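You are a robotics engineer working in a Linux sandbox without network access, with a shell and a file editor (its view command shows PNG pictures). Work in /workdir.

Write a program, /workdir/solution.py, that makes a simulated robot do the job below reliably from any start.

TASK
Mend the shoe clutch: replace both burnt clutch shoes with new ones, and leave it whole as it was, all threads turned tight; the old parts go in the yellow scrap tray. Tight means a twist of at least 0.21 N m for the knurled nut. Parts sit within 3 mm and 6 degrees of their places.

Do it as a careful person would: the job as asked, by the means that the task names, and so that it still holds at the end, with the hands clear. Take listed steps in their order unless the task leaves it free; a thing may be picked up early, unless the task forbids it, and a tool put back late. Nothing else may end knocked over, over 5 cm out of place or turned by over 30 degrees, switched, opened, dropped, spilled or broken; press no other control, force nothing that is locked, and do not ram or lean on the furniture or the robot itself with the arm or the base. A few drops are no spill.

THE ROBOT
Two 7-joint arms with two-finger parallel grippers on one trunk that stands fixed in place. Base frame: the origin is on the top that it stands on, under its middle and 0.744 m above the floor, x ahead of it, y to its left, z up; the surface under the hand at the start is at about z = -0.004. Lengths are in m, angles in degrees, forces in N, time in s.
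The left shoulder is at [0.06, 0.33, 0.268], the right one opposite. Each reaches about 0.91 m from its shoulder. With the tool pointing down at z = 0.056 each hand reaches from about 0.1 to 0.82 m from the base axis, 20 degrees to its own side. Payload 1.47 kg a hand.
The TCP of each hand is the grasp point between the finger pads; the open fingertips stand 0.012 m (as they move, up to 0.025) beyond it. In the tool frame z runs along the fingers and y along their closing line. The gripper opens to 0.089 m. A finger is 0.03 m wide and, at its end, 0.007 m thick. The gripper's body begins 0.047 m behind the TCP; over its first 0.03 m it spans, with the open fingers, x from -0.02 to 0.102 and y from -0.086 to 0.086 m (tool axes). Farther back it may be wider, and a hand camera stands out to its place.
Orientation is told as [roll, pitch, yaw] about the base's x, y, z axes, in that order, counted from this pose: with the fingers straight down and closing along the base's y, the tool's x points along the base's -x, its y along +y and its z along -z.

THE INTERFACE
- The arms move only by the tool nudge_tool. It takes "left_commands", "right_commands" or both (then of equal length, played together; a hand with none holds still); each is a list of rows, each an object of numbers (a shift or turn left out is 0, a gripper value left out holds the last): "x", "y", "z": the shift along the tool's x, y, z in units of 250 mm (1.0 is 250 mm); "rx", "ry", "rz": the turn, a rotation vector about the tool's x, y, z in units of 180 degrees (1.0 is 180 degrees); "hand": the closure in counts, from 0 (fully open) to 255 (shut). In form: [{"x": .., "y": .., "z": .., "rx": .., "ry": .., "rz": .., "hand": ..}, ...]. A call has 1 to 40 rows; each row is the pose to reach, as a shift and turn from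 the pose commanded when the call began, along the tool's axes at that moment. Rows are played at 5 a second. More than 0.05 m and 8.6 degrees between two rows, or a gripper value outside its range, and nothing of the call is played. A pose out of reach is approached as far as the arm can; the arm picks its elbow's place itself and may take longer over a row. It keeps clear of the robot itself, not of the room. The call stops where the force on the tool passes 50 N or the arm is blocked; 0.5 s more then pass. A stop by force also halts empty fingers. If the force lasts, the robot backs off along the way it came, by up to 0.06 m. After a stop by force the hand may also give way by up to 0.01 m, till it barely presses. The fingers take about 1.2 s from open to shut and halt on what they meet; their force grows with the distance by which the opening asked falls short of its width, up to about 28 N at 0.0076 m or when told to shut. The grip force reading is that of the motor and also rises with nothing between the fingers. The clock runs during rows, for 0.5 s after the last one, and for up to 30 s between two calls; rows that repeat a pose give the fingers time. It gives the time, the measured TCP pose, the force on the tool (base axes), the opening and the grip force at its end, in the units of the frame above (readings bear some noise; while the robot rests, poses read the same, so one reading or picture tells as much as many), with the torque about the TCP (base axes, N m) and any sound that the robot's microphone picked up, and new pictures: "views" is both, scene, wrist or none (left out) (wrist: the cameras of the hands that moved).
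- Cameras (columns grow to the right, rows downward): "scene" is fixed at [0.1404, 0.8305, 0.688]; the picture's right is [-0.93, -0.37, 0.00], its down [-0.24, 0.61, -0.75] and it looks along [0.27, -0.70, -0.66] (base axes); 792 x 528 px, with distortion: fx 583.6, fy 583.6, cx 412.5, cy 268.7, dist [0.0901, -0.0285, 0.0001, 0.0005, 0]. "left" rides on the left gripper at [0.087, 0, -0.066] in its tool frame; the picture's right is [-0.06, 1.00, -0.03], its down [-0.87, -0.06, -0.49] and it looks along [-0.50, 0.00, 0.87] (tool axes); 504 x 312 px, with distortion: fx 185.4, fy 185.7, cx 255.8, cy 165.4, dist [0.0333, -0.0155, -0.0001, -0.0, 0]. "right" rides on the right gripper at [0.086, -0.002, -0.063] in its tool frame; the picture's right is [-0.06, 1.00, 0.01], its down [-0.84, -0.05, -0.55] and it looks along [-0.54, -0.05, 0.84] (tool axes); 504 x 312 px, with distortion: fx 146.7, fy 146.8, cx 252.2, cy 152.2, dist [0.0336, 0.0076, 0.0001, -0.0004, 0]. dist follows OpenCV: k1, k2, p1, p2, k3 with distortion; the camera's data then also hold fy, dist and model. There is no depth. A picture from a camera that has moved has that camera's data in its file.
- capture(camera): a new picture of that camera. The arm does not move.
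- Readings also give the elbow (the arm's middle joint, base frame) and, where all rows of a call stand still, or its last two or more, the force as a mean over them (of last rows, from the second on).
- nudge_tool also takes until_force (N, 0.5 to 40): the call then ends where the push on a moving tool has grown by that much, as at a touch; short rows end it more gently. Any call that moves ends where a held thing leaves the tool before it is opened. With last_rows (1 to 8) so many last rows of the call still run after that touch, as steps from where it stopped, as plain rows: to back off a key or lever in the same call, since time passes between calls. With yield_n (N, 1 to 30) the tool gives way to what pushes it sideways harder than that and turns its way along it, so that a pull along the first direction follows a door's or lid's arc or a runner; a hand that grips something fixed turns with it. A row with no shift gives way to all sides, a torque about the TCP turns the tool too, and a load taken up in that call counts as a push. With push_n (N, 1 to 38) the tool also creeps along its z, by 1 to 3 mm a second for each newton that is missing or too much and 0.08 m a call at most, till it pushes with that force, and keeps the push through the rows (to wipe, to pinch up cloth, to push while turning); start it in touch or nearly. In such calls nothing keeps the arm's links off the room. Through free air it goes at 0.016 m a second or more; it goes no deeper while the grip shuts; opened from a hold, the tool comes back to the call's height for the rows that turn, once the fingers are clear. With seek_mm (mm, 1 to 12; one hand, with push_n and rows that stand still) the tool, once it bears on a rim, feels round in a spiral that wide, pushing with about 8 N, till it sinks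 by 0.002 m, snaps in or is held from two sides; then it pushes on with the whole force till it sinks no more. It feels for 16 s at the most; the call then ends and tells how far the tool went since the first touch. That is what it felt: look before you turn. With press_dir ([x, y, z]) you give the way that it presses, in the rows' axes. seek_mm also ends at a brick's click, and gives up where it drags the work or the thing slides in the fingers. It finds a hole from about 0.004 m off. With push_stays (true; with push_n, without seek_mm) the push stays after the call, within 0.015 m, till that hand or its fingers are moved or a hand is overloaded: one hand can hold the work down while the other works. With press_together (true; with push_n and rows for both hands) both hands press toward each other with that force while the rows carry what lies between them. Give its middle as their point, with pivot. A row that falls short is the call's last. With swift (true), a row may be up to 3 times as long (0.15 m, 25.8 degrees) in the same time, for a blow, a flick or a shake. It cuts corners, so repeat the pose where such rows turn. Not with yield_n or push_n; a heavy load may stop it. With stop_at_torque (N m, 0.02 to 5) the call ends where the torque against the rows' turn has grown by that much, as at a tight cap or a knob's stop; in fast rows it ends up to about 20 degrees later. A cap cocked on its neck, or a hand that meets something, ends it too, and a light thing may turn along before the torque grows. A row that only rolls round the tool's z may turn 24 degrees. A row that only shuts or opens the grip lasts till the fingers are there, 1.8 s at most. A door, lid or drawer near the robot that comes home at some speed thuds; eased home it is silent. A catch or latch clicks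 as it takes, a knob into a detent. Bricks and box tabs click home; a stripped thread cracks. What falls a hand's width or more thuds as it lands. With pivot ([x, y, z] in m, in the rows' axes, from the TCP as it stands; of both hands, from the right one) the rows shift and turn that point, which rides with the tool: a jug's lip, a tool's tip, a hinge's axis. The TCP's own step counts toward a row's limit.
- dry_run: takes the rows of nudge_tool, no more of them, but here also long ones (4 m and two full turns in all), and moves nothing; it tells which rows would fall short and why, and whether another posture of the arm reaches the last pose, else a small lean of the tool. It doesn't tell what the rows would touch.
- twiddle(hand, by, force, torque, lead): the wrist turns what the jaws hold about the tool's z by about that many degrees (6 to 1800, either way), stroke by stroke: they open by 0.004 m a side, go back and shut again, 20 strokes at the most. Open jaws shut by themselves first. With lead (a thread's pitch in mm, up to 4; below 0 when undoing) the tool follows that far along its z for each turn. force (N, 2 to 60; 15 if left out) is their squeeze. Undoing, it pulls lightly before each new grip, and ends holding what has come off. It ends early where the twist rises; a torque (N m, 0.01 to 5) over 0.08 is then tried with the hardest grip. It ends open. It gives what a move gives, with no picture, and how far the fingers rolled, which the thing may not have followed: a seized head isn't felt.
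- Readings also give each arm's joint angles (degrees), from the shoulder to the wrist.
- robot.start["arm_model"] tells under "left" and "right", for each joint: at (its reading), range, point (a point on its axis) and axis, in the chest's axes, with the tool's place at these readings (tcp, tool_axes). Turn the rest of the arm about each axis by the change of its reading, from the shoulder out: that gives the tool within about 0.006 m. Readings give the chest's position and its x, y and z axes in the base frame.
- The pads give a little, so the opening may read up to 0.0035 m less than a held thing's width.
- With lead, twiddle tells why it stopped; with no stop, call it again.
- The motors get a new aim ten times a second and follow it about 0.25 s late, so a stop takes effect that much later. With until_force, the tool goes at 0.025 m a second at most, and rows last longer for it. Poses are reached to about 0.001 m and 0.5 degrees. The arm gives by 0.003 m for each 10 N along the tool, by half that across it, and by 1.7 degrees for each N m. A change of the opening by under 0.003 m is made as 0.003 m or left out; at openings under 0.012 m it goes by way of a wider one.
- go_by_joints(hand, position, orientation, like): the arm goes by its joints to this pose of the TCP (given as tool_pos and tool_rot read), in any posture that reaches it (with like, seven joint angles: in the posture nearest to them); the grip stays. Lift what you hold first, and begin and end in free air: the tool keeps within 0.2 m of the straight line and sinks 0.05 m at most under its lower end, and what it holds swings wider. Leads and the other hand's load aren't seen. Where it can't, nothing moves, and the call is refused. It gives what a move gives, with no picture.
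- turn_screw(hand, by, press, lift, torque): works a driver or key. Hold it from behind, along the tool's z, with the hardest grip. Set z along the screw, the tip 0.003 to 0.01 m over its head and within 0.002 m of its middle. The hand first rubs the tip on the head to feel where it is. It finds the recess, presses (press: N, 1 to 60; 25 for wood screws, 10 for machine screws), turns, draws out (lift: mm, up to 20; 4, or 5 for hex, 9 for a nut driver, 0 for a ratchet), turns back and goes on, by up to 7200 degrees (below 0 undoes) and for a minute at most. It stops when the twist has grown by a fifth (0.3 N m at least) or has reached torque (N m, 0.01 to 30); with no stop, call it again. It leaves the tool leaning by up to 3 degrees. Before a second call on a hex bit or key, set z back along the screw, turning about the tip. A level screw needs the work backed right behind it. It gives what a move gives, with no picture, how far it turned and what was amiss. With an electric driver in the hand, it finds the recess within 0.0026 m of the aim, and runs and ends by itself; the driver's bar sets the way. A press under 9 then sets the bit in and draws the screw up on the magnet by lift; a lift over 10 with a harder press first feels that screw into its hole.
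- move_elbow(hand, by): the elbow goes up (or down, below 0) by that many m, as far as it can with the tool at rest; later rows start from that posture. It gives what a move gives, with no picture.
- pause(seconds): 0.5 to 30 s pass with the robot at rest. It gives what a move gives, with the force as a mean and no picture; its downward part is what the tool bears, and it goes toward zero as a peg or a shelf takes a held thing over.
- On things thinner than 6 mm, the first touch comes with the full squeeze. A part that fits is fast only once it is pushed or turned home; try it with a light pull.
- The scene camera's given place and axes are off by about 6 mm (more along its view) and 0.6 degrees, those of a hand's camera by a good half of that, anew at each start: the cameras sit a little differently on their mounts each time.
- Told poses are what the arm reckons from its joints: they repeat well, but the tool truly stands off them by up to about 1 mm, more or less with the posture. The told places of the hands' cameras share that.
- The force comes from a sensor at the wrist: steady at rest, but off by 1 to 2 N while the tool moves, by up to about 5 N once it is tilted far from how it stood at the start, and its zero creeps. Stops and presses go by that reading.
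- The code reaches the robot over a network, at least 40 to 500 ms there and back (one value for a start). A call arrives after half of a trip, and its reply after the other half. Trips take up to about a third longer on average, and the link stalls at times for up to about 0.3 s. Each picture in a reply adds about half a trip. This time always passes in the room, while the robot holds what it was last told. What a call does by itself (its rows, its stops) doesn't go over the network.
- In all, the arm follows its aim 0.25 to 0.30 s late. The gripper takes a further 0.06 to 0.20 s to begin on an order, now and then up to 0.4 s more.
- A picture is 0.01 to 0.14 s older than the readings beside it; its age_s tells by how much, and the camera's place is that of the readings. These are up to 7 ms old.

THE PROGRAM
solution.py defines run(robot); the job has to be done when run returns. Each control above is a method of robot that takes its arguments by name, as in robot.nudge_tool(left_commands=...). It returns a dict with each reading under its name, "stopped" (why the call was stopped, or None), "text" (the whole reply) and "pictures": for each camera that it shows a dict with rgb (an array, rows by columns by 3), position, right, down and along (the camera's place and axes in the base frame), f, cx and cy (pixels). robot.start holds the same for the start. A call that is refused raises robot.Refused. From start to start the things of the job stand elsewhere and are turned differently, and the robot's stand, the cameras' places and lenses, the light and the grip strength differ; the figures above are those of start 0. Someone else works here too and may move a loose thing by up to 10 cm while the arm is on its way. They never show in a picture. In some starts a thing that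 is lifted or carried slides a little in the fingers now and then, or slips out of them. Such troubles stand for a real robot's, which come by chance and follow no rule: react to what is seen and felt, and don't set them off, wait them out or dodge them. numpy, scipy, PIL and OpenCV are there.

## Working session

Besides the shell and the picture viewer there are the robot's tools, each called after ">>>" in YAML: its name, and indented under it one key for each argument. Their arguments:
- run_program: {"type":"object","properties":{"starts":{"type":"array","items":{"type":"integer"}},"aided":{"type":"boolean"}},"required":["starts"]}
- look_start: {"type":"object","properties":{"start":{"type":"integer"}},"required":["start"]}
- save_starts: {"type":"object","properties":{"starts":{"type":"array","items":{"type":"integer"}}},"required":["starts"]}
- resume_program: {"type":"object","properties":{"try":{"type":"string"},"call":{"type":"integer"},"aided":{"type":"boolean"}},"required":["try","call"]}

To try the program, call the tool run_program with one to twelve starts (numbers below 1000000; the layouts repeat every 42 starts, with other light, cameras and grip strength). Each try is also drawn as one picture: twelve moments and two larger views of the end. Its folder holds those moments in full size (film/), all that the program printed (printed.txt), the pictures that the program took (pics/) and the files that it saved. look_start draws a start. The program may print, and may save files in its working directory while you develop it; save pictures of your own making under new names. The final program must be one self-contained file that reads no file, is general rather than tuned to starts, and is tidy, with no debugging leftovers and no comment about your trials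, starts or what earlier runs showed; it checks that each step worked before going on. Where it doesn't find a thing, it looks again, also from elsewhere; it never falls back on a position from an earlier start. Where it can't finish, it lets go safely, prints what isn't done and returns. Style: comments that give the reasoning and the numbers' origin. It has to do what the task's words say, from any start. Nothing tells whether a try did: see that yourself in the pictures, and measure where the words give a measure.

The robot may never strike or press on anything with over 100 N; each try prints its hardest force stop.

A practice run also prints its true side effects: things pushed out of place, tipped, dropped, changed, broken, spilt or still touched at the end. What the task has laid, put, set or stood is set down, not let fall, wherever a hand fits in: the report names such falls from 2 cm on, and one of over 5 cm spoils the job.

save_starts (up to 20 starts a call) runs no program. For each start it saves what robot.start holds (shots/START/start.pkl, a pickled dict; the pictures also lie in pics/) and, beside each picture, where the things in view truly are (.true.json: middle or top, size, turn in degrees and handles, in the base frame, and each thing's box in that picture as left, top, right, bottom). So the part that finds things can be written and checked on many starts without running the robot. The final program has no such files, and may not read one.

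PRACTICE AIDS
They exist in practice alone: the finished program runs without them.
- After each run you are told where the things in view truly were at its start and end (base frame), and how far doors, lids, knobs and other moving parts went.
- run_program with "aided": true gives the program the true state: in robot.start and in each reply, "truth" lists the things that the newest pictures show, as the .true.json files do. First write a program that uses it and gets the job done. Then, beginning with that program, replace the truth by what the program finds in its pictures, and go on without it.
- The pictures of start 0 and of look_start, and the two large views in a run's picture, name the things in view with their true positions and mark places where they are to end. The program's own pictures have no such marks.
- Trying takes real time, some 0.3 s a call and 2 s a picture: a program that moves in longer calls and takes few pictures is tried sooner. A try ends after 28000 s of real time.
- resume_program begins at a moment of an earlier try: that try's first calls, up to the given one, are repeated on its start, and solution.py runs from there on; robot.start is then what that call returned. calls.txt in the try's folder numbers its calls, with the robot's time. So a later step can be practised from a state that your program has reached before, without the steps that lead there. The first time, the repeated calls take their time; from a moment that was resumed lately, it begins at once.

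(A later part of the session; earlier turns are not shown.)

```bash
cd /workdir && cat dev/src/50_handling.py
```

```text
# ----------------------------------------------------------------------------- handling

# A way to hold a part: the tool's pose in the part's frame, the width between the pads, the
# opening on the way to it, and what it costs against the best grip.
Grip = namedtuple("Grip", "tool width opening cost")
# An arm with a grip on a part at some pose, and its postures over that pose and at it.
Hold = namedtuple("Hold", "cost arm grip pose postures")


def followed_by(pick, put):
    """A hold with the next one's postures added, so that the other arm makes room just once."""
    return pick._replace(postures=np.vstack([pick.postures, put.postures]))


def grip_across(width, tips, yaw, x=0.0, lean=0, cost=0, along=0):
    """The grip whose fingertips stand so high over the part's foot; leaning, their corners.

    along moves it round a shoe's ring by that angle.
    """
    tips += 15 * abs(np.sin(np.radians(lean)))
    tool = frame(SHOE_MIDDLE + x, 0, tips, yaw, lean) @ frame(z=fingertips(width)) @ DOWN
    return Grip(frame(-SHOE_MIDDLE, yaw=along) @ tool, width, min(width + 12, 86), cost)


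def when_lying(lie, grips):
    """The grips that take a part lying that way from the same sides as these take a flat one."""
    return [grip._replace(tool=inv(lie) @ grip.tool) for grip in grips]


def boss_grips(shape, leans):
    """Nut, drum and plate are held round their bosses; by the pads' corners if the hand leans."""
    width, tips = {NUT: (30, 2.3), DRUM: (32, 35.9), PLATE: (34, 5.2)}[shape]
    grips = [grip_across(width, tips, 0, -lean / 3.5, lean, 2 * abs(lean)) for lean in leans]
    return [grip for yaw in range(0, 360, 15) for grip in when_lying(frame(yaw=-yaw), grips)]


GRIPS = {shape: boss_grips(shape, [0]) for shape in (NUT, DRUM, PLATE)}
# On the hub a shoe can only be held by the outer corners of its ends, with the fingers a little
# outward so that they miss its neighbours; a lean keeps the wrist off a shoulder close by.
GRIPS[NEW_SHOE] = GRIPS[BURNT_SHOE] = [
    grip_across(77, tips, yaw, x, lean * side, cost) for yaw, side in ((0, 1), (180, -1))
    for tips, x, lean, cost in ((4, 2.5, 0, 0), (3, 2.5, 7, 30), (4, 4, -7, 40),
                                (2.5, 1, 16, 80), (2.5, 0, 27, 130), (2.5, -2.5, 38, 200))]
# The camera lets the hand lean by 27 degrees one way; with 63 the other way, that turns a shoe
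# from upside down onto its back.
TURNING = when_lying(UPSIDE_DOWN, [grip_across(77, 2, 0, -3, -27)])


def side_grips(shape, lie):
    """A part on its side is held across its length, or by its faces high enough to topple it."""
    length, thickness = (30, 13) if shape is NUT else (77, 20)
    places = [(length, 4, 0), (thickness, thickness - 2, 90)]
    return when_lying(lie, [grip_across(width, tips, yaw + half, 0, lean, abs(lean) + 8 * tips)
                            for lean in (0, 12, -12, 24, -24, 36, -36)
                            for width, tips, yaw in places for half in (0, 180)])


def topplings(shape):
    """Stood on an edge of its foot, a shoe or the nut topples onto it from 62 degrees down."""
    return [frame(x, pitch=50 * np.sign(x)) @ frame(-x) for x in np.percentile(shape.edges[:, 0], [0, 100])]


def fetching_grips(shape):
    """All grips that will do to fetch a part out of a tight spot, however it lies.

    They take a shoe by its ends, across its ring or by its faces: leaning, or so shallow that
    the tips stay over the clutch's base.
    """
    sides = [grip for lie in LIES.get(shape, []) if on_side(lie) for grip in side_grips(shape, lie)]
    if shape not in SHOES:
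        return boss_grips(shape, both_ways(36, 12)) + sides
    ring = 33 if shape is NEW_SHOE else 30
    places = [(77, 0, -2, 0), (77, 0, -11, 0)] + [(ring, 90, ring / 2 - 14, a) for a in both_ways(24, 12)]
    slants = [(3, lean) for lean in both_ways(36, 9)] + [(13, lean) for lean in both_ways(8, 8)]
    flat = list(GRIPS[shape])
    for (width, yaw, x, along), half, (tips, lean) in itertools.product(places, (0, 180), slants):
        cost = 8 * tips + abs(along) + abs(lean) * (2 if width > ring else 12)  # the ring may swing
        grip = grip_across(width, tips, yaw + half, x, lean, cost, along)
        flat.append(grip._replace(opening=width + 6))
    return flat + when_lying(UPSIDE_DOWN, flat) + TURNING + sides


TOUCH = 5        # a push that is surely one: the force reading is off by up to 2 N on the move
ON_EDGE = 1 / 3  # mm that a shoe's middle rises for each degree that it leans on its edge


class Handler(Bench):
    """Takes parts and sets them down, checking each step."""

    def __init__(self, robot):
        super().__init__(robot)
        self.failed = []  # the holds that have not worked in the present move

    def at_clutch(self, pose):
        return apart(pose, self.base.pose) < 60

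    def in_tray(self, thing):
        x, y, z = (inv(self.tray.pose) @ thing.pose)[:3, 3]
        return abs(x) < 63 and abs(y) < 48 and z < TRAY_RIM

    def over(self, pose, grip):
        """The pose from which a part is lowered: clear of the shaft, or of a parked drum.

        The way down runs in the plane of the pads, which leans if the part does.
        """
        height = self.level + (SHAFT_TOP + 16 if self.at_clutch(pose) else 62)
        across = (pose @ grip.tool)[:3, 1]
        return frame(*([0, 0, 1] - across[2] * across) * max(height - pose[2, 3], 21)) @ pose

    # Planning

    def hold(self, arm, grip, thing, pose):
        """How an arm can bring a thing to a pose or take it from there, or None."""
        tools = [self.over(pose, grip) @ grip.tool, pose @ grip.tool]
        failures = sum(old.arm is arm and alike(old.pose @ old.grip.tool, tools[1], 50, 60)
                       for old in self.failed)
        if norm(pose[:3, 3] - arm.shoulder) > 900 or tilt(tools[1]) < 110 or failures > 1:
            return None
        load = None if pose is thing.pose else (thing.shape, inv(grip.tool))
        cost = grip.cost + 6 * abs(wrap(tilt(pose), 90)) + 200 * failures
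        choice = self.room(arm, grip.opening, load, [thing]).choose([(cost, tools)], arm.joints)
        return choice and Hold(choice.cost, arm, grip, pose, choice.postures)

    def holds(self, thing, poses, ways, enough=48):
        """Holds of a thing at the first of these poses in these ways (arm, grip), best first."""
        holds = (self.hold(arm, grip, thing, pose) for pose in poses for arm, grip in ways)
        return sorted(itertools.islice(filter(None, holds), enough), key=lambda hold: hold.cost)

    def ways(self, grips):
        return list(itertools.product(self.arms, grips))

    def free_spots(self, thing, lie=FLAT):
        """Poses on the bare bench that leave room for the fingers round each shoe.

        The bench is crowded, so snug spots come first: they keep the wide ones for other parts.
        """
        grid = np.array([(x, y, 0) for x in both_ways(260, 20) for y in both_ways(260, 20)])
        spots, air = apply(self.base.pose, grid), np.inf
        for other in [*self.besides(thing), MAST, *(arm.column for arm in self.arms)]:
            wide = other.shape in SHOES or other is self.clutter
            for z in (5, 50, 110):
                air = np.minimum(air, other.distance(spots + [0, 0, z]) - (32 if wide else 12))
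        air -= max(thing.shape.radius, 40)  # the open fingers need that much round the nut
        for old in self.failed:
            air[norm(spots - old.pose[:3, 3], axis=1) < 45] = 0
        order = np.argsort(air + 0.1 * norm(grid, axis=1))
        return [frame(*spots[i], yaw + 20 * (i % 3)) @ lie for i in order if air[i] > 0
                for yaw in range(0, 360, 60)]

    def plan(self, thing, targets):
        """The hold by which to take a thing so that the same hand can bring it to a target."""
        best, least = None, np.inf
        picks = self.holds(thing, [thing.pose], self.ways(GRIPS[thing.shape]))
        for count, pick in enumerate(picks):
            if pick.cost >= least or (best and count * len(targets) > 200):
                break
            puts = self.holds(thing, targets, [(pick.arm, pick.grip)])
            if puts and pick.cost + puts[0].cost < least:
                best, least = followed_by(pick, puts[0]), pick.cost + puts[0].cost
        return best

    def plan_relay(self, thing, targets):
        """For a thing that no hand can bring all the way: a hold, and the spots to leave it at.

        From those spots it can be taken to a target or, if it lies wrongly, be turned onward.
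        """
        shape = thing.shape
        puts = self.holds(thing, targets, self.ways(GRIPS[shape]))
        stages = [(FLAT, [(put.arm, put.grip) for put in puts[:2]])]
        if tilt(thing.pose) > 45:
            stages[:0] = [(lie, self.ways(when_lying(lie, GRIPS[shape][:1]))) for lie in topplings(shape)]
            stages += [(lie, self.ways(side_grips(shape, lie)[:1] if on_side(lie) else TURNING))
                       for lie in LIES.get(shape, [])[:0:-1]]

        def spots(lie, onward):
            return [hold.pose for hold in self.holds(thing, self.free_spots(thing, lie), onward, 500)]

        def stays_over_bench(grip, lie):
            balls = hand_balls(grip.opening)
            return (apply(lie @ grip.tool, balls[:, :3])[:, 2] > balls[:, 3]).all()

        grips = GRIPS[shape] if thing.seated else fetching_grips(shape)
        picks = self.holds(thing, [thing.pose], self.ways(grips), None)
        for lie, onward in stages:
            usable = [pick for pick in picks if stays_over_bench(pick.grip, lie)]
            handy = usable and spots(lie, onward)
            for pick in usable:
                for put in self.holds(thing, handy, [(pick.arm, pick.grip)]):
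                    return followed_by(pick, put), functools.partial(spots, lie, onward)
        return None, None

    # Taking

    def move(self, thing, targets, waiting=()):
        """Bring a thing to one of the poses that targets() lists, trying again where need be."""
        for _ in range(16):
            pick, goal = self.plan(thing, targets()), targets
            if not pick:
                pick, goal = self.plan_relay(thing, targets())
            if not pick:
                self.make_room(thing, waiting)
            elif self.reach(pick, thing) and self.deliver(pick, thing, goal) and goal is targets:
                self.failed, self.sought = [], []
                return
        raise Trouble(f"the {thing.name} could not be moved")

    def make_room(self, thing, waiting):
        """Move the nearest part away from a thing, unless that part is waiting for room itself."""
        parts = [part for part in self.loose(thing, self.tray, *waiting) if not self.in_tray(part)]
        part = min(parts, key=lambda part: apart(part.pose, thing.pose), default=None)
        if not part or apart(part.pose, thing.pose) > 150:
            raise Trouble(f"no hand has room to move the {thing.name}")
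        self.move(part, lambda: [spot for spot in self.free_spots(part) if apart(spot, thing.pose) > 160],
                  [*waiting, thing])

    def deliver(self, hold, thing, targets):
        """Take a gripped thing to a target, or else set it aside; tells whether it got there."""
        arm = hold.arm
        try:
            if self.lift(hold, thing) and self.put(hold, targets):
                return True
            if arm.held:
                self.put(hold, lambda: self.free_spots(thing), anyhow=True)
        except Slip as slip:
            print(f"Note: {slip}; looking for it.")
            arm.jaws(hold.grip.opening)
            arm.rise(self.level + 190, 2 * TOUCH)  # clear even of a drum on top of the shaft
            thing.pose = frame(*thing.pose[:2, 3], self.level, heading(thing.pose))
            self.recover(thing)
        if arm.held:
            raise Trouble(f"there is no place for the {thing.name}")
        return False

    def recover(self, thing):
        thing.seated = False
        if not self.find_again(thing):
            raise Trouble(f"the {thing.name} is not to be seen")

    def reach(self, hold, thing):
        """Look at a thing from just over it and shut the jaws on it; tells whether they hold it."""
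        arm, grip = hold.arm, hold.grip
        if abs(arm.gap - grip.opening) > 3:
            arm.jaws(grip.opening)
        if not self.travel(arm, hold.postures):
            self.failed.append(hold)
            return False
        shot = self.look(arm)
        if thing.seated:
            self.realign([shot])
        elif not self.track([shot], thing) and thing not in self.sought:
            self.recover(thing)
            return False
        if self.take_stock(shot, thing) or not alike(hold.pose, thing.pose, 6, 8):
            return False
        arm.glide(self.over(thing.pose, grip) @ grip.tool)
        free_force, top = arm.force, arm.aim
        if not arm.feel(thing.pose @ grip.tool, TOUCH, slow=6) and self.shut(hold):
            thing.pose = frame(*arm.give_way(free_force)) @ thing.pose
            return True
        self.failed.append(hold)
        arm.jaws(grip.opening)
        arm.feel(top, 2 * TOUCH)
        if not thing.seated:
            self.recover(thing)
        return False

    @staticmethod
    def shut(hold):
        """Shut the jaws; tells whether they met the grip's width, less what the pads give.

        From 8 mm under the width they press with full force. A shoe's slanted ends get less, or
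        the jaws would shoot it out if it slipped.
        """
        arm, width = hold.arm, hold.grip.width
        arm.jaws(width - (5 if width > 70 else 10))
        return abs(arm.gap - width) < 3.5

    def lift(self, hold, thing):
        """Draw a gripped thing straight up; what sits tight gets a firmer pull, step by step."""
        arm = hold.arm
        arm.carry(thing, inv(hold.grip.tool))
        top = self.over(thing.pose, hold.grip) @ hold.grip.tool
        for force in (12, 20, 32):
            if not arm.feel(top, force):
                return True
        self.let_go(hold)
        return False

    def let_go(self, hold):
        """Open the jaws and rise till they are clear."""
        arm, grip = hold.arm, hold.grip
        arm.held = None
        arm.jaws(grip.opening)
        arm.feel(self.over(arm.tool @ inv(grip.tool), grip) @ grip.tool, 2 * TOUCH)

    # Setting down

    def measure_in_hand(self, shot):
        """See how the held thing sits in the fingers now: it may have sunk, swung or turned."""
        arm, thing = shot.arm, shot.arm.held

        def place(values):
            return arm.tool @ change(values[:6]) @ arm.in_hand @ np.diag([1 + values[6]] * 3 + [1])

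        others = self.besides(thing)
        views = [View(shot, thing.shape, place, others)]
        shifts, turns = both_ways(4.5, 1.5), both_ways(8, 4) if thing.shape.period > 20 else [0]
        first = scan(views, shifts, [0], shifts, [0], both_ways(12, 3), turns, [0])
        # Edges seem up to 0.3 mm off. A seventh unknown, the size, keeps that from passing as depth.
        spread = GRIPPED + (0.3 / thing.shape.radius,)
        fits = [fit(views, spread, (2.5, 1.5, 1.5), guess) for guess in (0, first)]
        score, values = max(((evidence([shot], thing.shape, place(values), others), values)
                             for values in fits), key=lambda pair: pair[0])
        if score > SURE:
            arm.carry(thing, change(values[:6]) @ arm.in_hand)

    def bring(self, hold, targets):
        """Carry the held thing till it hangs true over the best target; tells that hold, or None."""
        arm, thing = hold.arm, hold.arm.held
        for _ in range(8):
            puts = self.holds(thing, targets(), [(arm, hold.grip)])
            if not puts:
                break
            if not self.travel(arm, puts[0].postures):
                self.failed.append(puts[0])
                continue
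            target = puts[0].pose
            on_base = inv(self.base.pose) @ target
            for _ in range(3):
                shot = self.look(arm)
                self.measure_in_hand(shot)
                if self.at_clutch(target):
                    self.realign([shot])
                    target = self.base.pose @ on_base
                elif self.take_stock(shot):
                    break
                settled = alike(thing.pose, self.over(target, hold.grip), 2, 2)
                arm.glide(self.over(target, hold.grip) @ inv(arm.in_hand))
                if settled:
                    return puts[0]._replace(pose=target)
        return None

    def lower(self, arm, target):
        """Lower the held thing till it bears; tells whether that is at the target's height.

        On the clutch it meets the pins or the shaft in its last 30 mm, and where it is caught
        on one of them it stands at least 4 mm too high.
        """
        def down_by(depth):
            return raised(arm.aim, arm.tool[2, 3] - arm.aim[2, 3] - depth)

        def sinks_home():
            arm.feel(down_by(arm.held.pose[2, 3] - target[2, 3] + 4), TOUCH, slow=34)
            return arm.held.pose[2, 3] - target[2, 3] < 2.7

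        if not self.at_clutch(target):
            arm.feel(raised(target, -4) @ inv(arm.in_hand), TOUCH, slow=10)
            return arm.held.pose[2, 3] - target[2, 3] < 5
        free_force, height = arm.force, np.inf
        for _ in range(5):
            if sinks_home():
                return True
            if height - arm.tool[2, 3] > 1.5:  # a new rim: under a push its chamfer shows the way
                height = arm.tool[2, 3]
                arm.glide(down_by(3))
                arm.give_way(free_force)
            else:
                arm.seek()
        return sinks_home()

    def put(self, hold, targets, anyhow=False):
        """Set the held thing down on a target; tells whether it is then seen to lie there.

        With anyhow it is let go at the last try wherever it bears: it may hang askew.
        """
        arm, thing = hold.arm, hold.arm.held
        for last in (False, False, anyhow):
            put = self.bring(hold, targets)
            if not put:
                break
            target, top, seat = put.pose, arm.aim, self.at_clutch(put.pose)
            if self.lower(arm, target) or last:
                self.let_go(hold)
                lean = tilt(target)  # from a small one it settles on the spot; else it topples or stays
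                thing.pose = target if lean > 20 else raised(levelled(target), -ON_EDGE * lean)
                if 20 < lean < 70 or not self.track([self.look(arm)], thing):
                    self.recover(thing)
                thing.seated = seat and alike(thing.pose, target, 2.5, 4)
                return thing.seated if seat else apart(thing.pose, target) < 12
            arm.rise(top[2, 3], 4 * TOUCH)
            if not seat:  # something may have been moved there
                self.failed.append(put)
                for shot in self.look_round(target, 260):
                    self.take_stock(shot)
        return False
```

```bash
cd /workdir && cat dev/src/60_job.py
```

```text
# ---------------------------------------------------------------------------------- job

TIGHT = 0.21  # N m, as asked
CLOSE = 150   # the height from which the clutch is looked at closely


class Repair(Handler):
    """The steps of the job."""

    def __init__(self, robot):
        super().__init__(robot)
        self.plate = self.hub = self.old_shoes = None
        self.burnt = []
        self.seats = {}  # where each part that was taken off belongs, in the frame of the base

    def seat_of(self, thing):
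        return self.base.pose @ self.seats[thing]

    def note_seat(self, thing):
        self.seats[thing] = inv(self.base.pose) @ thing.pose

    def prepare(self):
        """Find everything, and make sure of the reach before anything is taken apart."""
        self.survey()
        shoe = self.spares[0]
        if not self.holds(shoe, self.tray_slots(shoe), self.ways(GRIPS[NEW_SHOE])):
            raise Trouble("the tray is out of reach")
        turner = self.plan_strokes(self.nut.pose, -1)[0].arm
        for arm in (self.other(turner), turner):
            self.shots += self.look_round(self.base.pose, CLOSE, [arm])
        self.measure_clutch()
        self.note_seat(self.nut)
        # What the drum hides takes up room all the same; how it is turned will show later.
        self.hub = self.add("hub", HUB, self.base.pose, seated=True)
        self.old_shoes = self.add("shoes", SHOE_RING, self.base.pose, seated=True)
        self.plate = self.add("side plate", PLATE, raised(self.base.pose, PLATE_SEAT), seated=True)

    # The nut

    def plan_strokes(self, pose, way):
        """The hold from which the nut can be turned farthest that way, and that stroke.

        A stroke only rolls the last joint, so the arm stays put and the hand sweeps round.
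        """
        plans, last = [], both_ways(150, 5)
        for arm in self.arms:
            for hold in self.holds(self.nut, [pose], [(arm, grip) for grip in GRIPS[NUT]])[:2]:
                rolls = (last - hold.postures[-1][6]) * arm.signs[6]
                tools = np.array([hold.grip.tool @ frame(yaw=roll) for roll in rolls])
                room = self.room(arm, hold.grip.opening, without=self.stack())
                free = np.min([room.around_hand(at @ tools)
                               for at in (pose, self.over(pose, hold.grip))], axis=(0, 2))
                for i, j in itertools.permutations(range(len(last)), 2):
                    stroke, air = way * (rolls[j] - rolls[i]), free[min(i, j):max(i, j) + 1].min()
                    if 30 < stroke < 176 and air > 3:
                        cost = hold.cost - stroke + 0.1 * abs(last[i] + last[j]) + 4 * max(12 - air, 0)
                        plans.append((cost, arm, hold.grip._replace(tool=tools[i]), way * stroke))
        for _, arm, grip, stroke in sorted(plans, key=lambda plan: plan[0]):
            hold = self.hold(arm, grip, self.nut, pose)
            if hold:
                return hold, stroke
        raise Trouble("no hand has room to turn the nut")

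    def grip_nut(self, way):
        for _ in range(3):
            hold, stroke = self.plan_strokes(self.nut.pose, way)
            if self.reach(hold, self.nut):
                return hold, stroke
        raise Trouble("the nut cannot be gripped")

    def regrip_nut(self, hold, turned, free_force):
        """Let go, roll back to the stroke's start, and grip the nut at its new height."""
        arm = hold.arm
        over_seat = self.nut.pose[2, 3] - self.seat_of(self.nut)[2, 3]
        self.nut.pose = raised(self.nut.pose, -min(PITCH * turned / 360, over_seat))
        arm.jaws(hold.grip.opening)
        arm.roll(-turned, (self.nut.pose @ hold.grip.tool - arm.aim)[2, 3])
        if not self.shut(hold):
            raise Trouble("the jaws have missed the nut")
        arm.give_way(free_force)

    def undo_nut(self):
        """Turn the nut back under a light pull, which lets off when the thread does."""
        hold, stroke = self.grip_nut(-1)
        arm, free_force = hold.arm, hold.arm.force
        for _ in range(int(12 * 360 / -stroke)):  # the nut is only 10 pitches high
            arm.roll(stroke, 2 - PITCH * stroke / 360)  # 2 mm make a pull of 6 N
            if free_force[2] - arm.force[2] < 2.5 and not arm.feel(raised(arm.aim, 6), TOUCH):
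                break
            self.regrip_nut(hold, stroke, free_force)
        else:
            raise Trouble("the nut does not come off")
        if not self.deliver(hold, self.nut, lambda: self.free_spots(self.nut)):
            self.move(self.nut, lambda: self.free_spots(self.nut))

    def run_nut_down(self, hold, stroke, free_force):
        """Turn the nut on under a light push till it stops; tells whether that is on its seat."""
        arm, left = hold.arm, THREAD / PITCH * 360
        for _ in range(int(2 * left / stroke)):
            before = heading(arm.tool)
            arm.roll(stroke, -1 - PITCH * stroke / 360, step=22 if left > stroke + 270 else 6,
                     stop_at_torque=0.1)
            stopped, turned = arm.stopped, wrap(before - heading(arm.tool) - 90) + 90
            left -= turned
            self.regrip_nut(hold, turned, free_force)
            if stopped:
                return left < 540  # where the thread catches varies by up to a turn
        raise Trouble("the nut does not catch its thread")

    def do_up_nut(self):
        def thread_start():
            return [self.seat_of(self.nut) @ frame(z=THREAD, yaw=yaw) for yaw in range(0, 360, 30)]

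        for _ in range(3):
            self.move(self.nut, thread_start)
            hold, stroke = self.grip_nut(1)
            arm, free_force, free_twist = hold.arm, hold.arm.force, hold.arm.twist
            if self.run_nut_down(hold, stroke, free_force):
                break
            self.let_go(hold)  # it has jammed on the way, so it is taken off and started anew
            self.undo_nut()
        else:
            raise Trouble("the nut jams on its thread")
        twist = self.tighten(hold, stroke, free_force, free_twist)
        self.let_go(hold)
        if twist < TIGHT + 0.03:  # twice the reading's noise
            raise Trouble(f"the nut took only {twist:.2f} N m")
        print(f"The nut took {twist:.2f} N m.")

    def tighten(self, hold, stroke, free_force, free_twist):
        """Turn on in small steps, reading the twist at rest; tells the greatest one.

        The pads slip at 0.1 to 0.4 N m, by how they meet the knurl, so it takes a good bite.
        """
        arm, steps, twist = hold.arm, int(min(stroke, 60) / 3), 0
        for _ in range(4):
            for _ in range(steps):
                arm.roll(3, 0)
                twist = max(twist, arm.twist - free_twist)
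                if twist > 1.6 * TIGHT:
                    break
            if twist > 1.3 * TIGHT:
                break
            self.regrip_nut(hold, 3 * steps, free_force)
        return twist

    # The stack

    def park(self, thing):
        self.note_seat(thing)
        self.move(thing, lambda: self.free_spots(thing))

    def put_back(self, thing):
        self.move(thing, lambda: [self.seat_of(thing)])

    def find_plate(self):
        """The plate's three holes also tell how the hub's pins stand."""
        shots = self.look_round(self.base.pose, CLOSE)
        others = self.besides(self.plate, self.hub)
        pose = sweep(shots, PLATE, self.plate.pose, others, [0], [0], range(0, 120, 2))
        score, pose = rank(shots, PLATE, [pose], others)[0]
        if score < SURE:
            raise Trouble("the side plate is not to be seen")
        self.hub.pose = frame(*self.base.pose[:3, 3], heading(pose))
        self.plate.pose = raised(self.hub.pose, PLATE_SEAT)
        self.realign(shots)

    def find_burnt_shoes(self):
        """The burnt shoes are the two that look much darker than the third."""
        shots = self.look_round(self.base.pose, CLOSE)
        self.things.remove(self.old_shoes)
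        poses = [self.hub.pose @ frame(*polar(SHOE_MIDDLE, slot, HUB_TOP), slot) for slot in SLOTS]
        top = np.vstack([arc(radius, 20, -25, 18, (-SHOE_MIDDLE, 0, 0)) for radius in (34, 42)])

        def brightness(pose):
            colours = [shot.colour(apply(pose, top[:, :3]), self.things) for shot in shots]
            return np.mean([colour for colour in colours if colour is not None])

        poses.sort(key=brightness)
        if not brightness(poses[2]) - brightness(poses[1]) > 0.2:
            raise Trouble("there is no telling which shoes are burnt")
        self.burnt = [self.add("burnt shoe", BURNT_SHOE, pose, seated=True) for pose in poses[:2]]
        self.add("good shoe", NEW_SHOE, poses[2], seated=True)
        self.realign(shots)
        for shoe in self.burnt:
            self.note_seat(shoe)

    def tray_slots(self, shoe):
        """Two shoes lie side by side along the tray, where the open fingers clear its rim.

        Close to a shoulder the hand has to lean, so there a shoe is set down on its edge.
        """
        slots = [self.tray.pose @ frame(0, y, TRAY_FLOOR + ON_EDGE * abs(lean), yaw, lean)
                 for y in (24, -24) for yaw in (90, -90) for lean in (0, 8, -8)]
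        return [slot for slot in slots if all(
            other is shoe or other.distance(apply(slot, shoe.shape.edges[:, :3])).min() > 2
            for other in self.burnt)]

    def scrap_burnt_shoes(self):
        for shoe in itertools.filterfalse(self.in_tray, self.burnt):
            try:
                self.move(shoe, functools.partial(self.tray_slots, shoe))
            except Trouble:
                if not self.in_tray(shoe):  # one that has slid out of the fingers' reach may stay
                    raise

    def fit_new_shoes(self):
        def empty_seats():
            seats = [self.seat_of(old) for old in self.burnt]
            return [seat for seat in seats
                    if all(apart(seat, other.pose) > 20 for other in self.spares if other is not shoe)]

        for shoe in self.spares:
            self.move(shoe, empty_seats)

    def check_work(self):
        """Look once more at the tray, since someone else works here too, and at the clutch."""
        for shot in self.look_round(self.tray.pose, 200):
            self.take_stock(shot)
        self.scrap_burnt_shoes()
        shots = self.look_round(self.base.pose, CLOSE)
        for thing in (self.drum, self.nut):
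            seat = self.seat_of(thing)
            score, pose = rank(shots, thing.shape, [seat], self.besides(thing), spread=LEVEL)[0]
            thing.pose = seat
            thing.seen_at(pose)
            if score < SURE or not alike(thing.pose, seat, 3, 6):
                raise Trouble(f"the {thing.name} is not seen in its place")

    def clear_hands(self):
        """Set down on the spot whatever is still held, and draw the hands up from the work."""
        for arm in self.arms:
            if arm.held:
                drop, arm.held = arm.held.pose[2, 3] - self.level + 4, None
                arm.feel(raised(arm.aim, -drop), TOUCH, slow=10)
            arm.jaws(arm.gap + 10)
            arm.rise(self.level + 180, 2 * TOUCH)

    def steps(self):
        return [("find the parts", self.prepare),
                ("undo the nut", self.undo_nut),
                ("take off the drum", lambda: self.park(self.drum)),
                ("find the side plate", self.find_plate),
                ("take off the side plate", lambda: self.park(self.plate)),
                ("find the burnt shoes", self.find_burnt_shoes),
                ("lay the burnt shoes in the tray", self.scrap_burnt_shoes),
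                ("fit the new shoes", self.fit_new_shoes),
                ("put back the side plate", lambda: self.put_back(self.plate)),
                ("put back the drum", lambda: self.put_back(self.drum)),
                ("tighten the nut", self.do_up_nut),
                ("check the work", self.check_work)]


def run(robot):
    repair = Repair(robot)
    steps = repair.steps()
    try:
        while steps:
            steps[0][1]()
            del steps[0]
        print("The clutch is mended.")
    except (Trouble, robot.Refused) as trouble:
        print(f"Stopped: {trouble}. Not done: {', '.join(name for name, _ in steps)}.")
    repair.clear_hands()
```

```bash
cd /workdir && cat dev/src/30_arm.py
```

```text
# --------------------------------------------------------------------------------- arms

# The arm's build, read off robot.start["arm_model"]: the joints turn about z, y, z, y, z, y, z
# in turn, and these vectors lead from the shoulder to the elbow, the wrist and the TCP.
UPPER_ARM, FOREARM, HAND = np.array([[52.5, 0, 293], [-77.5, 0, 342.5], [-76, 0, 246.8]])
# Within these angles the elbow stays up and the wrist unflipped, so that a straight move of
# the joints leads from any such posture to any other without folding the arm onto itself.
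EASY_LOW, EASY_HIGH = np.array([[-175, -80, -80, 0, -100, -5, -175],
                                [175, 118, 80, 181, 100, 150, 175]])
COLUMN = 74         # how far the robot's own guard keeps the hand from a shoulder's upright axis
MARGIN = 12         # free room wanted round everything on the way between two places
GIVE = 0.15         # mm that the arm yields to a newton across the tool

# Balls (x, y, z, radius) over the right arm's housings; the left arm is its mirror image.
SHOULDER_BALLS = np.array([[0, 75, 0, 58], [0, 70, 95, 58], [0, 0, 100, 58], [0, 0, 200, 66]])
FOREARM_BALLS = np.array([[0, 0, 0, 56], [0, -70, 0, 56], [-77, -65, 0, 56], [-77, 0, 0, 56],
                          [-77, 0, 70, 50], [-77, 0, 140, 50], [-77, -10, 205, 50],
                          [-77, -35, 275, 52]])
WRIST_BALLS = np.array([[0, 0, 0, 48], [0, -50, 0, 46], [-10, 0, -45, 50]])

# The camera mast between the arms: foot, neck, bracket and the pole that leans back.
MAST = Thing("mast", Shape([Solid(-15, 55, 52), Solid(55, 125, 38),
                            Solid(100, 135, 28, (55, 0), at=frame(x=-32)),
                            Solid(0, 800, 20, at=frame(x=-22, z=120, pitch=-12))]))


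@functools.lru_cache(maxsize=None)
def hand_balls(gap):
    """Balls (x, y, z, radius) that cover the hand: the first ten the fingers, then the rest."""
    tip, half = fingertips(gap), gap / 2
    finger = [(x, half + 3.5, tip - 4.5, 4.5) for x in (-11, 0, 11)]
    finger += [(x, half + 7, tip - 20, 8) for x in (-8, 8)]
    knuckle = [(0, half + 9, tip - 40, 15), (0, half + 24, tip - 62, 18),
               (0, half / 2 + 28, -70, 20), (0, 14, -108, 42)]
    mirrored = [(x, side * y, z, r) for x, y, z, r in finger + knuckle for side in (1, -1)]
    camera = [(90, 0, -70, 26), (60, 0, -105, 22), (-42, 0, -95, 24)]
    return np.array(mirrored + camera + [(0, 0, z, 48) for z in (-150, -190, -230, -270)])


class Arm:
    """One arm: its readings, its kinematics and its calls to the robot."""

    def __init__(self, robot, side):
        self.robot, self.side = robot, side
        model = robot.start["arm_model"][side]
        self.shoulder = (np.array(robot.start["chest position"]) + model["point"][0]) * 1000
        self.signs = np.where(np.arange(7) % 2, 1, np.sign(model["axis"][0][2]))
        self.low, self.high = np.clip(np.array(model["range"], float).T, EASY_LOW, EASY_HIGH)
        x, y, z = self.shoulder
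        foot = [Solid(-15, z + 55, COLUMN), Solid(-15, 3, half=(88, 66), at=frame(x=-15))]
        self.column = Thing("column", Shape(foot), frame(x, y))
        self.core = Thing("arm", Shape([Solid(z, z + 330, 80)]), frame(x, y))  # never quite free
        self.camera_error = np.eye(4)    # from the camera's told pose to its true one
        self.held = self.in_hand = None  # the thing in the jaws, and its pose in the tool frame
        self.asked = OPEN                # the opening that the jaws were last asked for
        self.asides = []                 # for some headings, postures in which it can wait
        self.read(robot.start)

    def read(self, reply, aim=None):
        """Take in the readings after a call that was to end at the pose aim."""
        def value(name):
            return np.array(reply[f"{self.side}_{name}"], float)

        self.tool = frame(*value("tool_pos") * 1000, *value("tool_rot")[::-1]) @ DOWN
        self.joints, self.gap = value("joint angles"), round(float(value("finger_gap")) * 1000, 1)
        self.force = value("wrist_force")
        self.twist = -value("torque") @ self.tool[:3, 2]  # what the hand exerts round its axis
        self.stopped = reply.get("stopped")
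        # Rows count from the commanded pose, which a stop or a row out of reach sets back.
        self.aim = self.tool if aim is None or self.stopped or not alike(aim, self.tool, 5, 3) else aim
        if self.held:
            self.held.pose = self.tool @ self.in_hand
            if self.gap < self.asked + 1.2 or "left the tool" in str(self.stopped):
                lost, self.held = self.held, None
                raise Slip(f"the {lost.name} slipped out of the fingers")

    def carry(self, thing, in_hand):
        self.held, self.in_hand = thing, in_hand
        thing.pose, thing.seated = self.tool @ in_hand, False

    # Kinematics

    def postures(self, pose, last_joint):
        """Joint angles for a tool pose, one row for each angle of the last joint; NaN if none.

        With that joint fixed the wrist's place is known. Its distance from the shoulder gives
        the elbow's angle, its direction joints 5 and 6, and what is left the shoulder's three.
        """
        last = last_joint * self.signs[6]
        wrist = pose[:3, :3] @ turn(2, -last - 180)
        reach = (pose[:3, 3] - self.shoulder) @ wrist - HAND  # shoulder to wrist, wrist's axes
        upper, fore = norm(UPPER_ARM), norm(FOREARM)
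        found = []
        with np.errstate(invalid="ignore"):
            bend = np.arccos(((reach ** 2).sum(1) - upper ** 2 - fore ** 2) / (2 * upper * fore))
            q4 = np.degrees(bend + np.arcsin(UPPER_ARM[0] / upper) - np.arcsin(FOREARM[0] / fore))
            same = turn(1, -q4) @ UPPER_ARM + FOREARM  # the same reach in the forearm's axes
            swing = np.arccos(same[:, 2] / np.hypot(reach[:, 0], reach[:, 2]))
            for flip in (1, -1):
                q6 = np.degrees(flip * swing - np.arctan2(reach[:, 0], reach[:, 2]))
                x, y, _ = np.einsum("nij,nj->in", turn(1, q6), reach)
                q5 = np.degrees(np.arctan2(0, same[:, 0]) - np.arctan2(y, x))
                rest = wrist @ turn(1, -q6) @ turn(2, -q5) @ turn(1, -q4)
                over = np.where(rest[:, 2, 0] > 0, -1, 1)  # the way that keeps joint 3 within 90
                shoulder = np.degrees([np.arctan2(over * rest[:, 1, 2], over * rest[:, 0, 2]),
                                       over * np.arccos(rest[:, 2, 2]),
                                       np.arctan2(over * rest[:, 2, 1], -over * rest[:, 2, 0])])
                found.append(np.stack([*shoulder, q4, wrap(q5), wrap(q6), last], 1))
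        return np.where(np.abs(found[0][:, 4:5]) < np.abs(found[1][:, 4:5]), *found) * self.signs

    def strain(self, joints):
        """How awkward postures are: elbow swung aside or joints near their ends (inf beyond)."""
        room = np.nan_to_num(np.minimum(joints - self.low, self.high - joints))
        tight = np.clip(np.array([20, 15, 20, 12, 22, 15, 20]) - room, 0, None).sum(-1)
        stretched = np.clip(50 - joints[..., 3], 0, None)  # the elbow is straight at 23 degrees
        cost = 0.5 * np.abs(joints[..., 2]) + 0.3 * np.abs(joints[..., 4]) + 4 * (tight + stretched)
        return np.where((room.min(-1) > 4) & (stretched < 15), cost, np.inf)

    def skeleton(self, joints):
        """The tool's poses, and the balls over the arm from the shoulder to the wrist."""
        q = np.moveaxis(np.asarray(joints) * self.signs, -1, 0)
        shoulder_axes = turn(2, q[0]) @ turn(1, q[1])
        upper_axes = shoulder_axes @ turn(2, q[2])
        fore_axes = upper_axes @ turn(1, q[3])
        wrist_axes = fore_axes @ turn(2, q[4]) @ turn(1, q[5])
        elbow = self.shoulder + upper_axes @ UPPER_ARM
        wrist = elbow + fore_axes @ FOREARM
        tool = np.zeros(wrist.shape[:-1] + (4, 4))
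        tool[..., :3, :3], tool[..., 3, 3] = wrist_axes @ turn(2, q[6] + 180), 1
        tool[..., :3, 3] = wrist + wrist_axes @ HAND
        parts = ((self.shoulder, shoulder_axes, SHOULDER_BALLS), (elbow, fore_axes, FOREARM_BALLS),
                 (wrist, wrist_axes, WRIST_BALLS))
        centres = [joint[..., None, :] + balls[:, :3] * [1, self.signs[0], 1] @ axes.swapaxes(-1, -2)
                   for joint, axes, balls in parts]
        return tool, np.concatenate(centres, -2), np.concatenate([part[2][:, 3] for part in parts])

    def hand(self):
        return Thing("hand", hand_shape(self.gap), self.tool)

    def limbs(self, joints, with_hand=True):
        """The arm in a posture, for the other arm to avoid or for pictures to leave out."""
        tool, centres, radii = self.skeleton(joints)
        hand = hand_balls(round(self.gap))[:None if with_hand else 0]
        balls = np.c_[np.vstack([centres, apply(tool, hand[:, :3])]), np.r_[radii, hand[:, 3] + 25]]
        return Thing("arm", Balls(balls))

    # Calls

    def play(self, rows, gap=None, **options):
        """Play rows, each a shift and turn from the commanded pose, maybe with a new opening."""
        scaled = np.asarray(rows, float) / [250, 250, 250, 180, 180, 180]
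        commands = [dict(zip(("x", "y", "z", "rx", "ry", "rz"), row)) for row in scaled.tolist()]
        if gap is not None:
            self.asked = min(gap, OPEN)
            commands[0]["hand"] = round(255 * (1 - self.asked / OPEN))
        reply = self.robot.nudge_tool(**{f"{self.side}_commands": commands}, **options)
        self.read(reply, None if "push_n" in options else self.aim @ change(rows[-1]))

    def jaws(self, gap):
        """Open or shut the jaws; the further rows give them time and the force as a mean."""
        self.play(np.zeros((3, 6)), gap)

    def glide(self, target):
        """Go straight to a pose through free air, easing in and out so as to end at rest."""
        six = difference(self.aim, target)
        count = int(np.clip(np.ceil(max(norm(six[:3]) / 20, norm(six[3:]) / 5)), 1, 38))
        shares = (1 - np.cos(np.linspace(0, np.pi, count + 1)[1:])) / 2
        self.play([share * six for share in [*shares, 1]])

    def feel(self, target, force, slow=0.0):
        """Go straight toward a pose; tells whether a push of that force ended it early.

        A stop takes 0.25 s, so the last (slow) mm are crept at 7.5 mm/s: a touch there
        overshoots by 2 mm, or 6 N.
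        """
        six = difference(self.aim, target)
        length = max(norm(six[:3]), norm(six[3:]), 0.1)
        left = np.r_[np.arange(0, slow, 1.5), np.arange(slow, length, max(5, length / 16))]
        self.play([six * (1 - way / length) for way in left[left < length][::-1]], until_force=force)
        return bool(self.stopped)

    def rise(self, height, force):
        """Feel the way straight up till the tool is at that height, unless it is there."""
        if height > self.aim[2, 3] + 1:
            self.feel(raised(self.aim, height - self.aim[2, 3]), force)

    def swing(self, joints):
        """Go to a posture by the joints; tells whether the robot took the call."""
        tool = self.skeleton(joints)[0]
        angles = Rotation.from_matrix((tool @ DOWN)[:3, :3]).as_euler("xyz", degrees=True)
        try:
            reply = self.robot.go_by_joints(hand=self.side, position=(tool[:3, 3] / 1000).tolist(),
                                            orientation=angles.tolist(), like=joints.tolist())
        except self.robot.Refused:
            return False
        self.read(reply, tool)
        if self.stopped:
            raise Trouble(f"the {self.side} arm was stopped on its way: {self.stopped}")
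        return True

    def seek(self):
        """Feel round for the hole or pin on whose rim the held thing bears."""
        self.play(np.zeros((3, 6)), push_n=8, seek_mm=3)

    def roll(self, angle, rise, step=22, **options):
        """Rise a little and roll the hand round its axis; the last rows bring it to rest."""
        angles = np.linspace(0, angle, int(np.ceil(abs(angle) / step)) + 1)
        self.play([[0, 0, -rise, 0, 0, part] for part in [*angles, *[angle] * 3]], **options)

    def give_way(self, free_force):
        """Step aside as far as the arm is bent by a level push; tells the step."""
        step = np.r_[GIVE * (self.force - free_force)[:2], 0]
        if norm(step) > 0.4:
            self.glide(frame(*step) @ self.aim)
        return step


Choice = namedtuple("Choice", "cost index postures")


class Room:
    """The free space for one arm, with its jaws at some opening and maybe a load in them."""

    def __init__(self, arm, things, level, gap, load=None):
        self.arm, self.things, self.level, self.load = arm, things, level, load
        self.balls = hand_balls(round(gap))
        if load:  # its points get a radius under 0, since it must touch where it is set down
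            shape, in_hand = load
            points = apply(in_hand, shape.points)
            self.balls = np.vstack([self.balls, np.c_[points, np.full(len(points), -2.5)]])

    def around_hand(self, tools):
        """Room round the hand at each pose: first to the robot's body, then to all else."""
        centres, radii = apply(tools, self.balls[:, :3]), self.balls[:, 3]
        distances = [np.minimum(self.arm.column.distance(centres), MAST.distance(centres)),
                     centres[..., 2] - self.level, *(thing.distance(centres) for thing in self.things)]
        return (np.stack(distances, 1) - radii).min(2)

    def around_arm(self, joints):
        """The same for the links behind the hand, in each posture."""
        _, centres, radii = self.arm.skeleton(joints)
        own, far = MAST.distance(centres), centres[:, -5:]  # only the far links can fold back
        housing = (norm(far[:, :, None] - centres[:, None, :2], axis=3) - radii[:2]).min(2)
        own[:, -5:] = np.min([own[:, -5:], self.arm.column.distance(far) + 12, housing - 12], axis=0)
        distances = [own, centres[..., 2] - self.level - 120,  # well over all small things
                     *(thing.distance(centres) for thing in self.things if thing.shape not in SMALL)]
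        return (np.stack(distances, 1) - radii).min(2)

    def choose(self, options, start=None):
        """The best of the options, with the postures at its poses, or None.

        An option is (cost, poses): the hand is to pass through these poses with its last joint
        at one angle. Tight room, awkward postures and the way from the start add to its cost.
        """
        def crowding(room):
            cost = 4 * np.clip(12 - room[:, 0], 0, None) + 3 * np.clip(20 - room[:, 1:], 0, None).sum(1)
            return np.where(room.min(1) > 1, cost, np.inf)

        if not options:
            return None
        stack = np.array([pose for _, poses in options for pose in poses])
        bounds = np.cumsum([0] + [len(poses) for _, poses in options])[:-1]
        costs = np.maximum.reduceat(crowding(self.around_hand(stack)), bounds)
        costs += [cost for cost, _ in options]
        best, last_joint = Choice(np.inf, None, None), np.arange(-170, 171, 2.0)
        for index in np.argsort(costs, kind="stable"):
            if costs[index] >= best.cost:
                break
            joints = np.stack([self.arm.postures(pose, last_joint) for pose in options[index][1]], 1)
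            total = costs[index] + self.arm.strain(joints).max(1)
            if start is not None:
                total += 0.1 * np.abs(np.nan_to_num(joints[:, 0]) - start).max(1)
            order = [i for i in np.argsort(total)[:24] if total[i] < best.cost]
            if order:
                tight = crowding(self.around_arm(joints[order].reshape(-1, 7)))
                total = total[order] + tight.reshape(len(order), -1).max(1)
                if total.min() < best.cost:
                    best = Choice(total.min(), index, joints[order[total.argmin()]])
        return best if np.isfinite(best.cost) else None

    def around(self, joints):
        return np.hstack([self.around_hand(self.arm.skeleton(joints)[0]), self.around_arm(joints)])

    def _passable(self, a, b, allowed):
        joints = np.linspace(a, b, int(np.abs(b - a).max() / (1 if self.load else 2)) + 3)
        path = self.arm.skeleton(joints)[0][:, :3, 3]
        # go_by_joints refuses ways that stray by 200 mm or sink by 50 mm.
        strays = norm(path - np.linspace(path[0], path[-1], len(path)), axis=1).max() > 160
        sinks = min(path[0, 2], path[-1, 2]) - path[:, 2].min() > 35
        return not strays and not sinks and (self.around(joints) > allowed).all()

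    def route(self, start, legs, margin, direct):
        """Postures that lead to the last of some legs by free straight moves of the joints, or None.

        The stations to choose from lie on those legs, over both ends and scattered between them.
        The shortest chain is checked link by link, and blocked links are struck out.
        """
        *known, goal = legs
        ends = self.around(np.array([start, goal]))
        if ends[1].min() < -3:
            return None
        allowed = np.minimum(ends.min(0) - 2, margin)
        if direct and self._passable(start, goal, allowed):
            return [goal]
        over = [self.arm.postures(raised(self.arm.skeleton(end)[0], height), end[6:])[0]
                for height in (40, 90, 160, 240) for end in (start, goal)]
        stations = np.array([s for s in (start, goal, *over) if np.isfinite(s).all()])
        a, b = stations[CHANCE.integers(len(stations), size=(2, 400))]
        scatter = CHANCE.normal(size=(400, 7)) * CHANCE.uniform(0, 25, (400, 1))
        extra = np.vstack([*known, stations[2:], a + CHANCE.random((400, 1)) * (b - a) + scatter])
        upright = self.arm.skeleton(extra)[0][:, 2, 2] < -0.8  # a load hangs, at 37 degrees at most
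        usable = upright & np.isfinite(self.arm.strain(extra)) & (self.around(extra) > allowed).all(1)
        stations = np.vstack([start, goal, extra[usable][:150]])
        links = np.abs(stations[:, None] - stations)
        links = links.max(2) + 0.3 * links.mean(2) + 45  # a call costs as long as 45 degrees of way
        links[:, 2:] += 0.3 * self.arm.strain(stations[2:])
        if self.load:  # it is carried low, so as not to fall far if it slips
            links += self.arm.skeleton(stations)[0][:, 2, 3] - self.level
        links[0, 1] = links[1, 0] = 0
        free = set()
        for _ in range(400):
            before = dijkstra(links, indices=0, return_predecessors=True)[1]
            if before[1] < 0:
                break
            chain = [1]
            while chain[0]:
                chain.insert(0, before[chain[0]])
            for i, j in zip(chain, chain[1:]):
                if (i, j) not in free and not self._passable(stations[i], stations[j], allowed):
                    links[i, j] = links[j, i] = 0
                    break
                free.add((i, j))
            else:
                return list(stations[chain[1:]])
        return None
```

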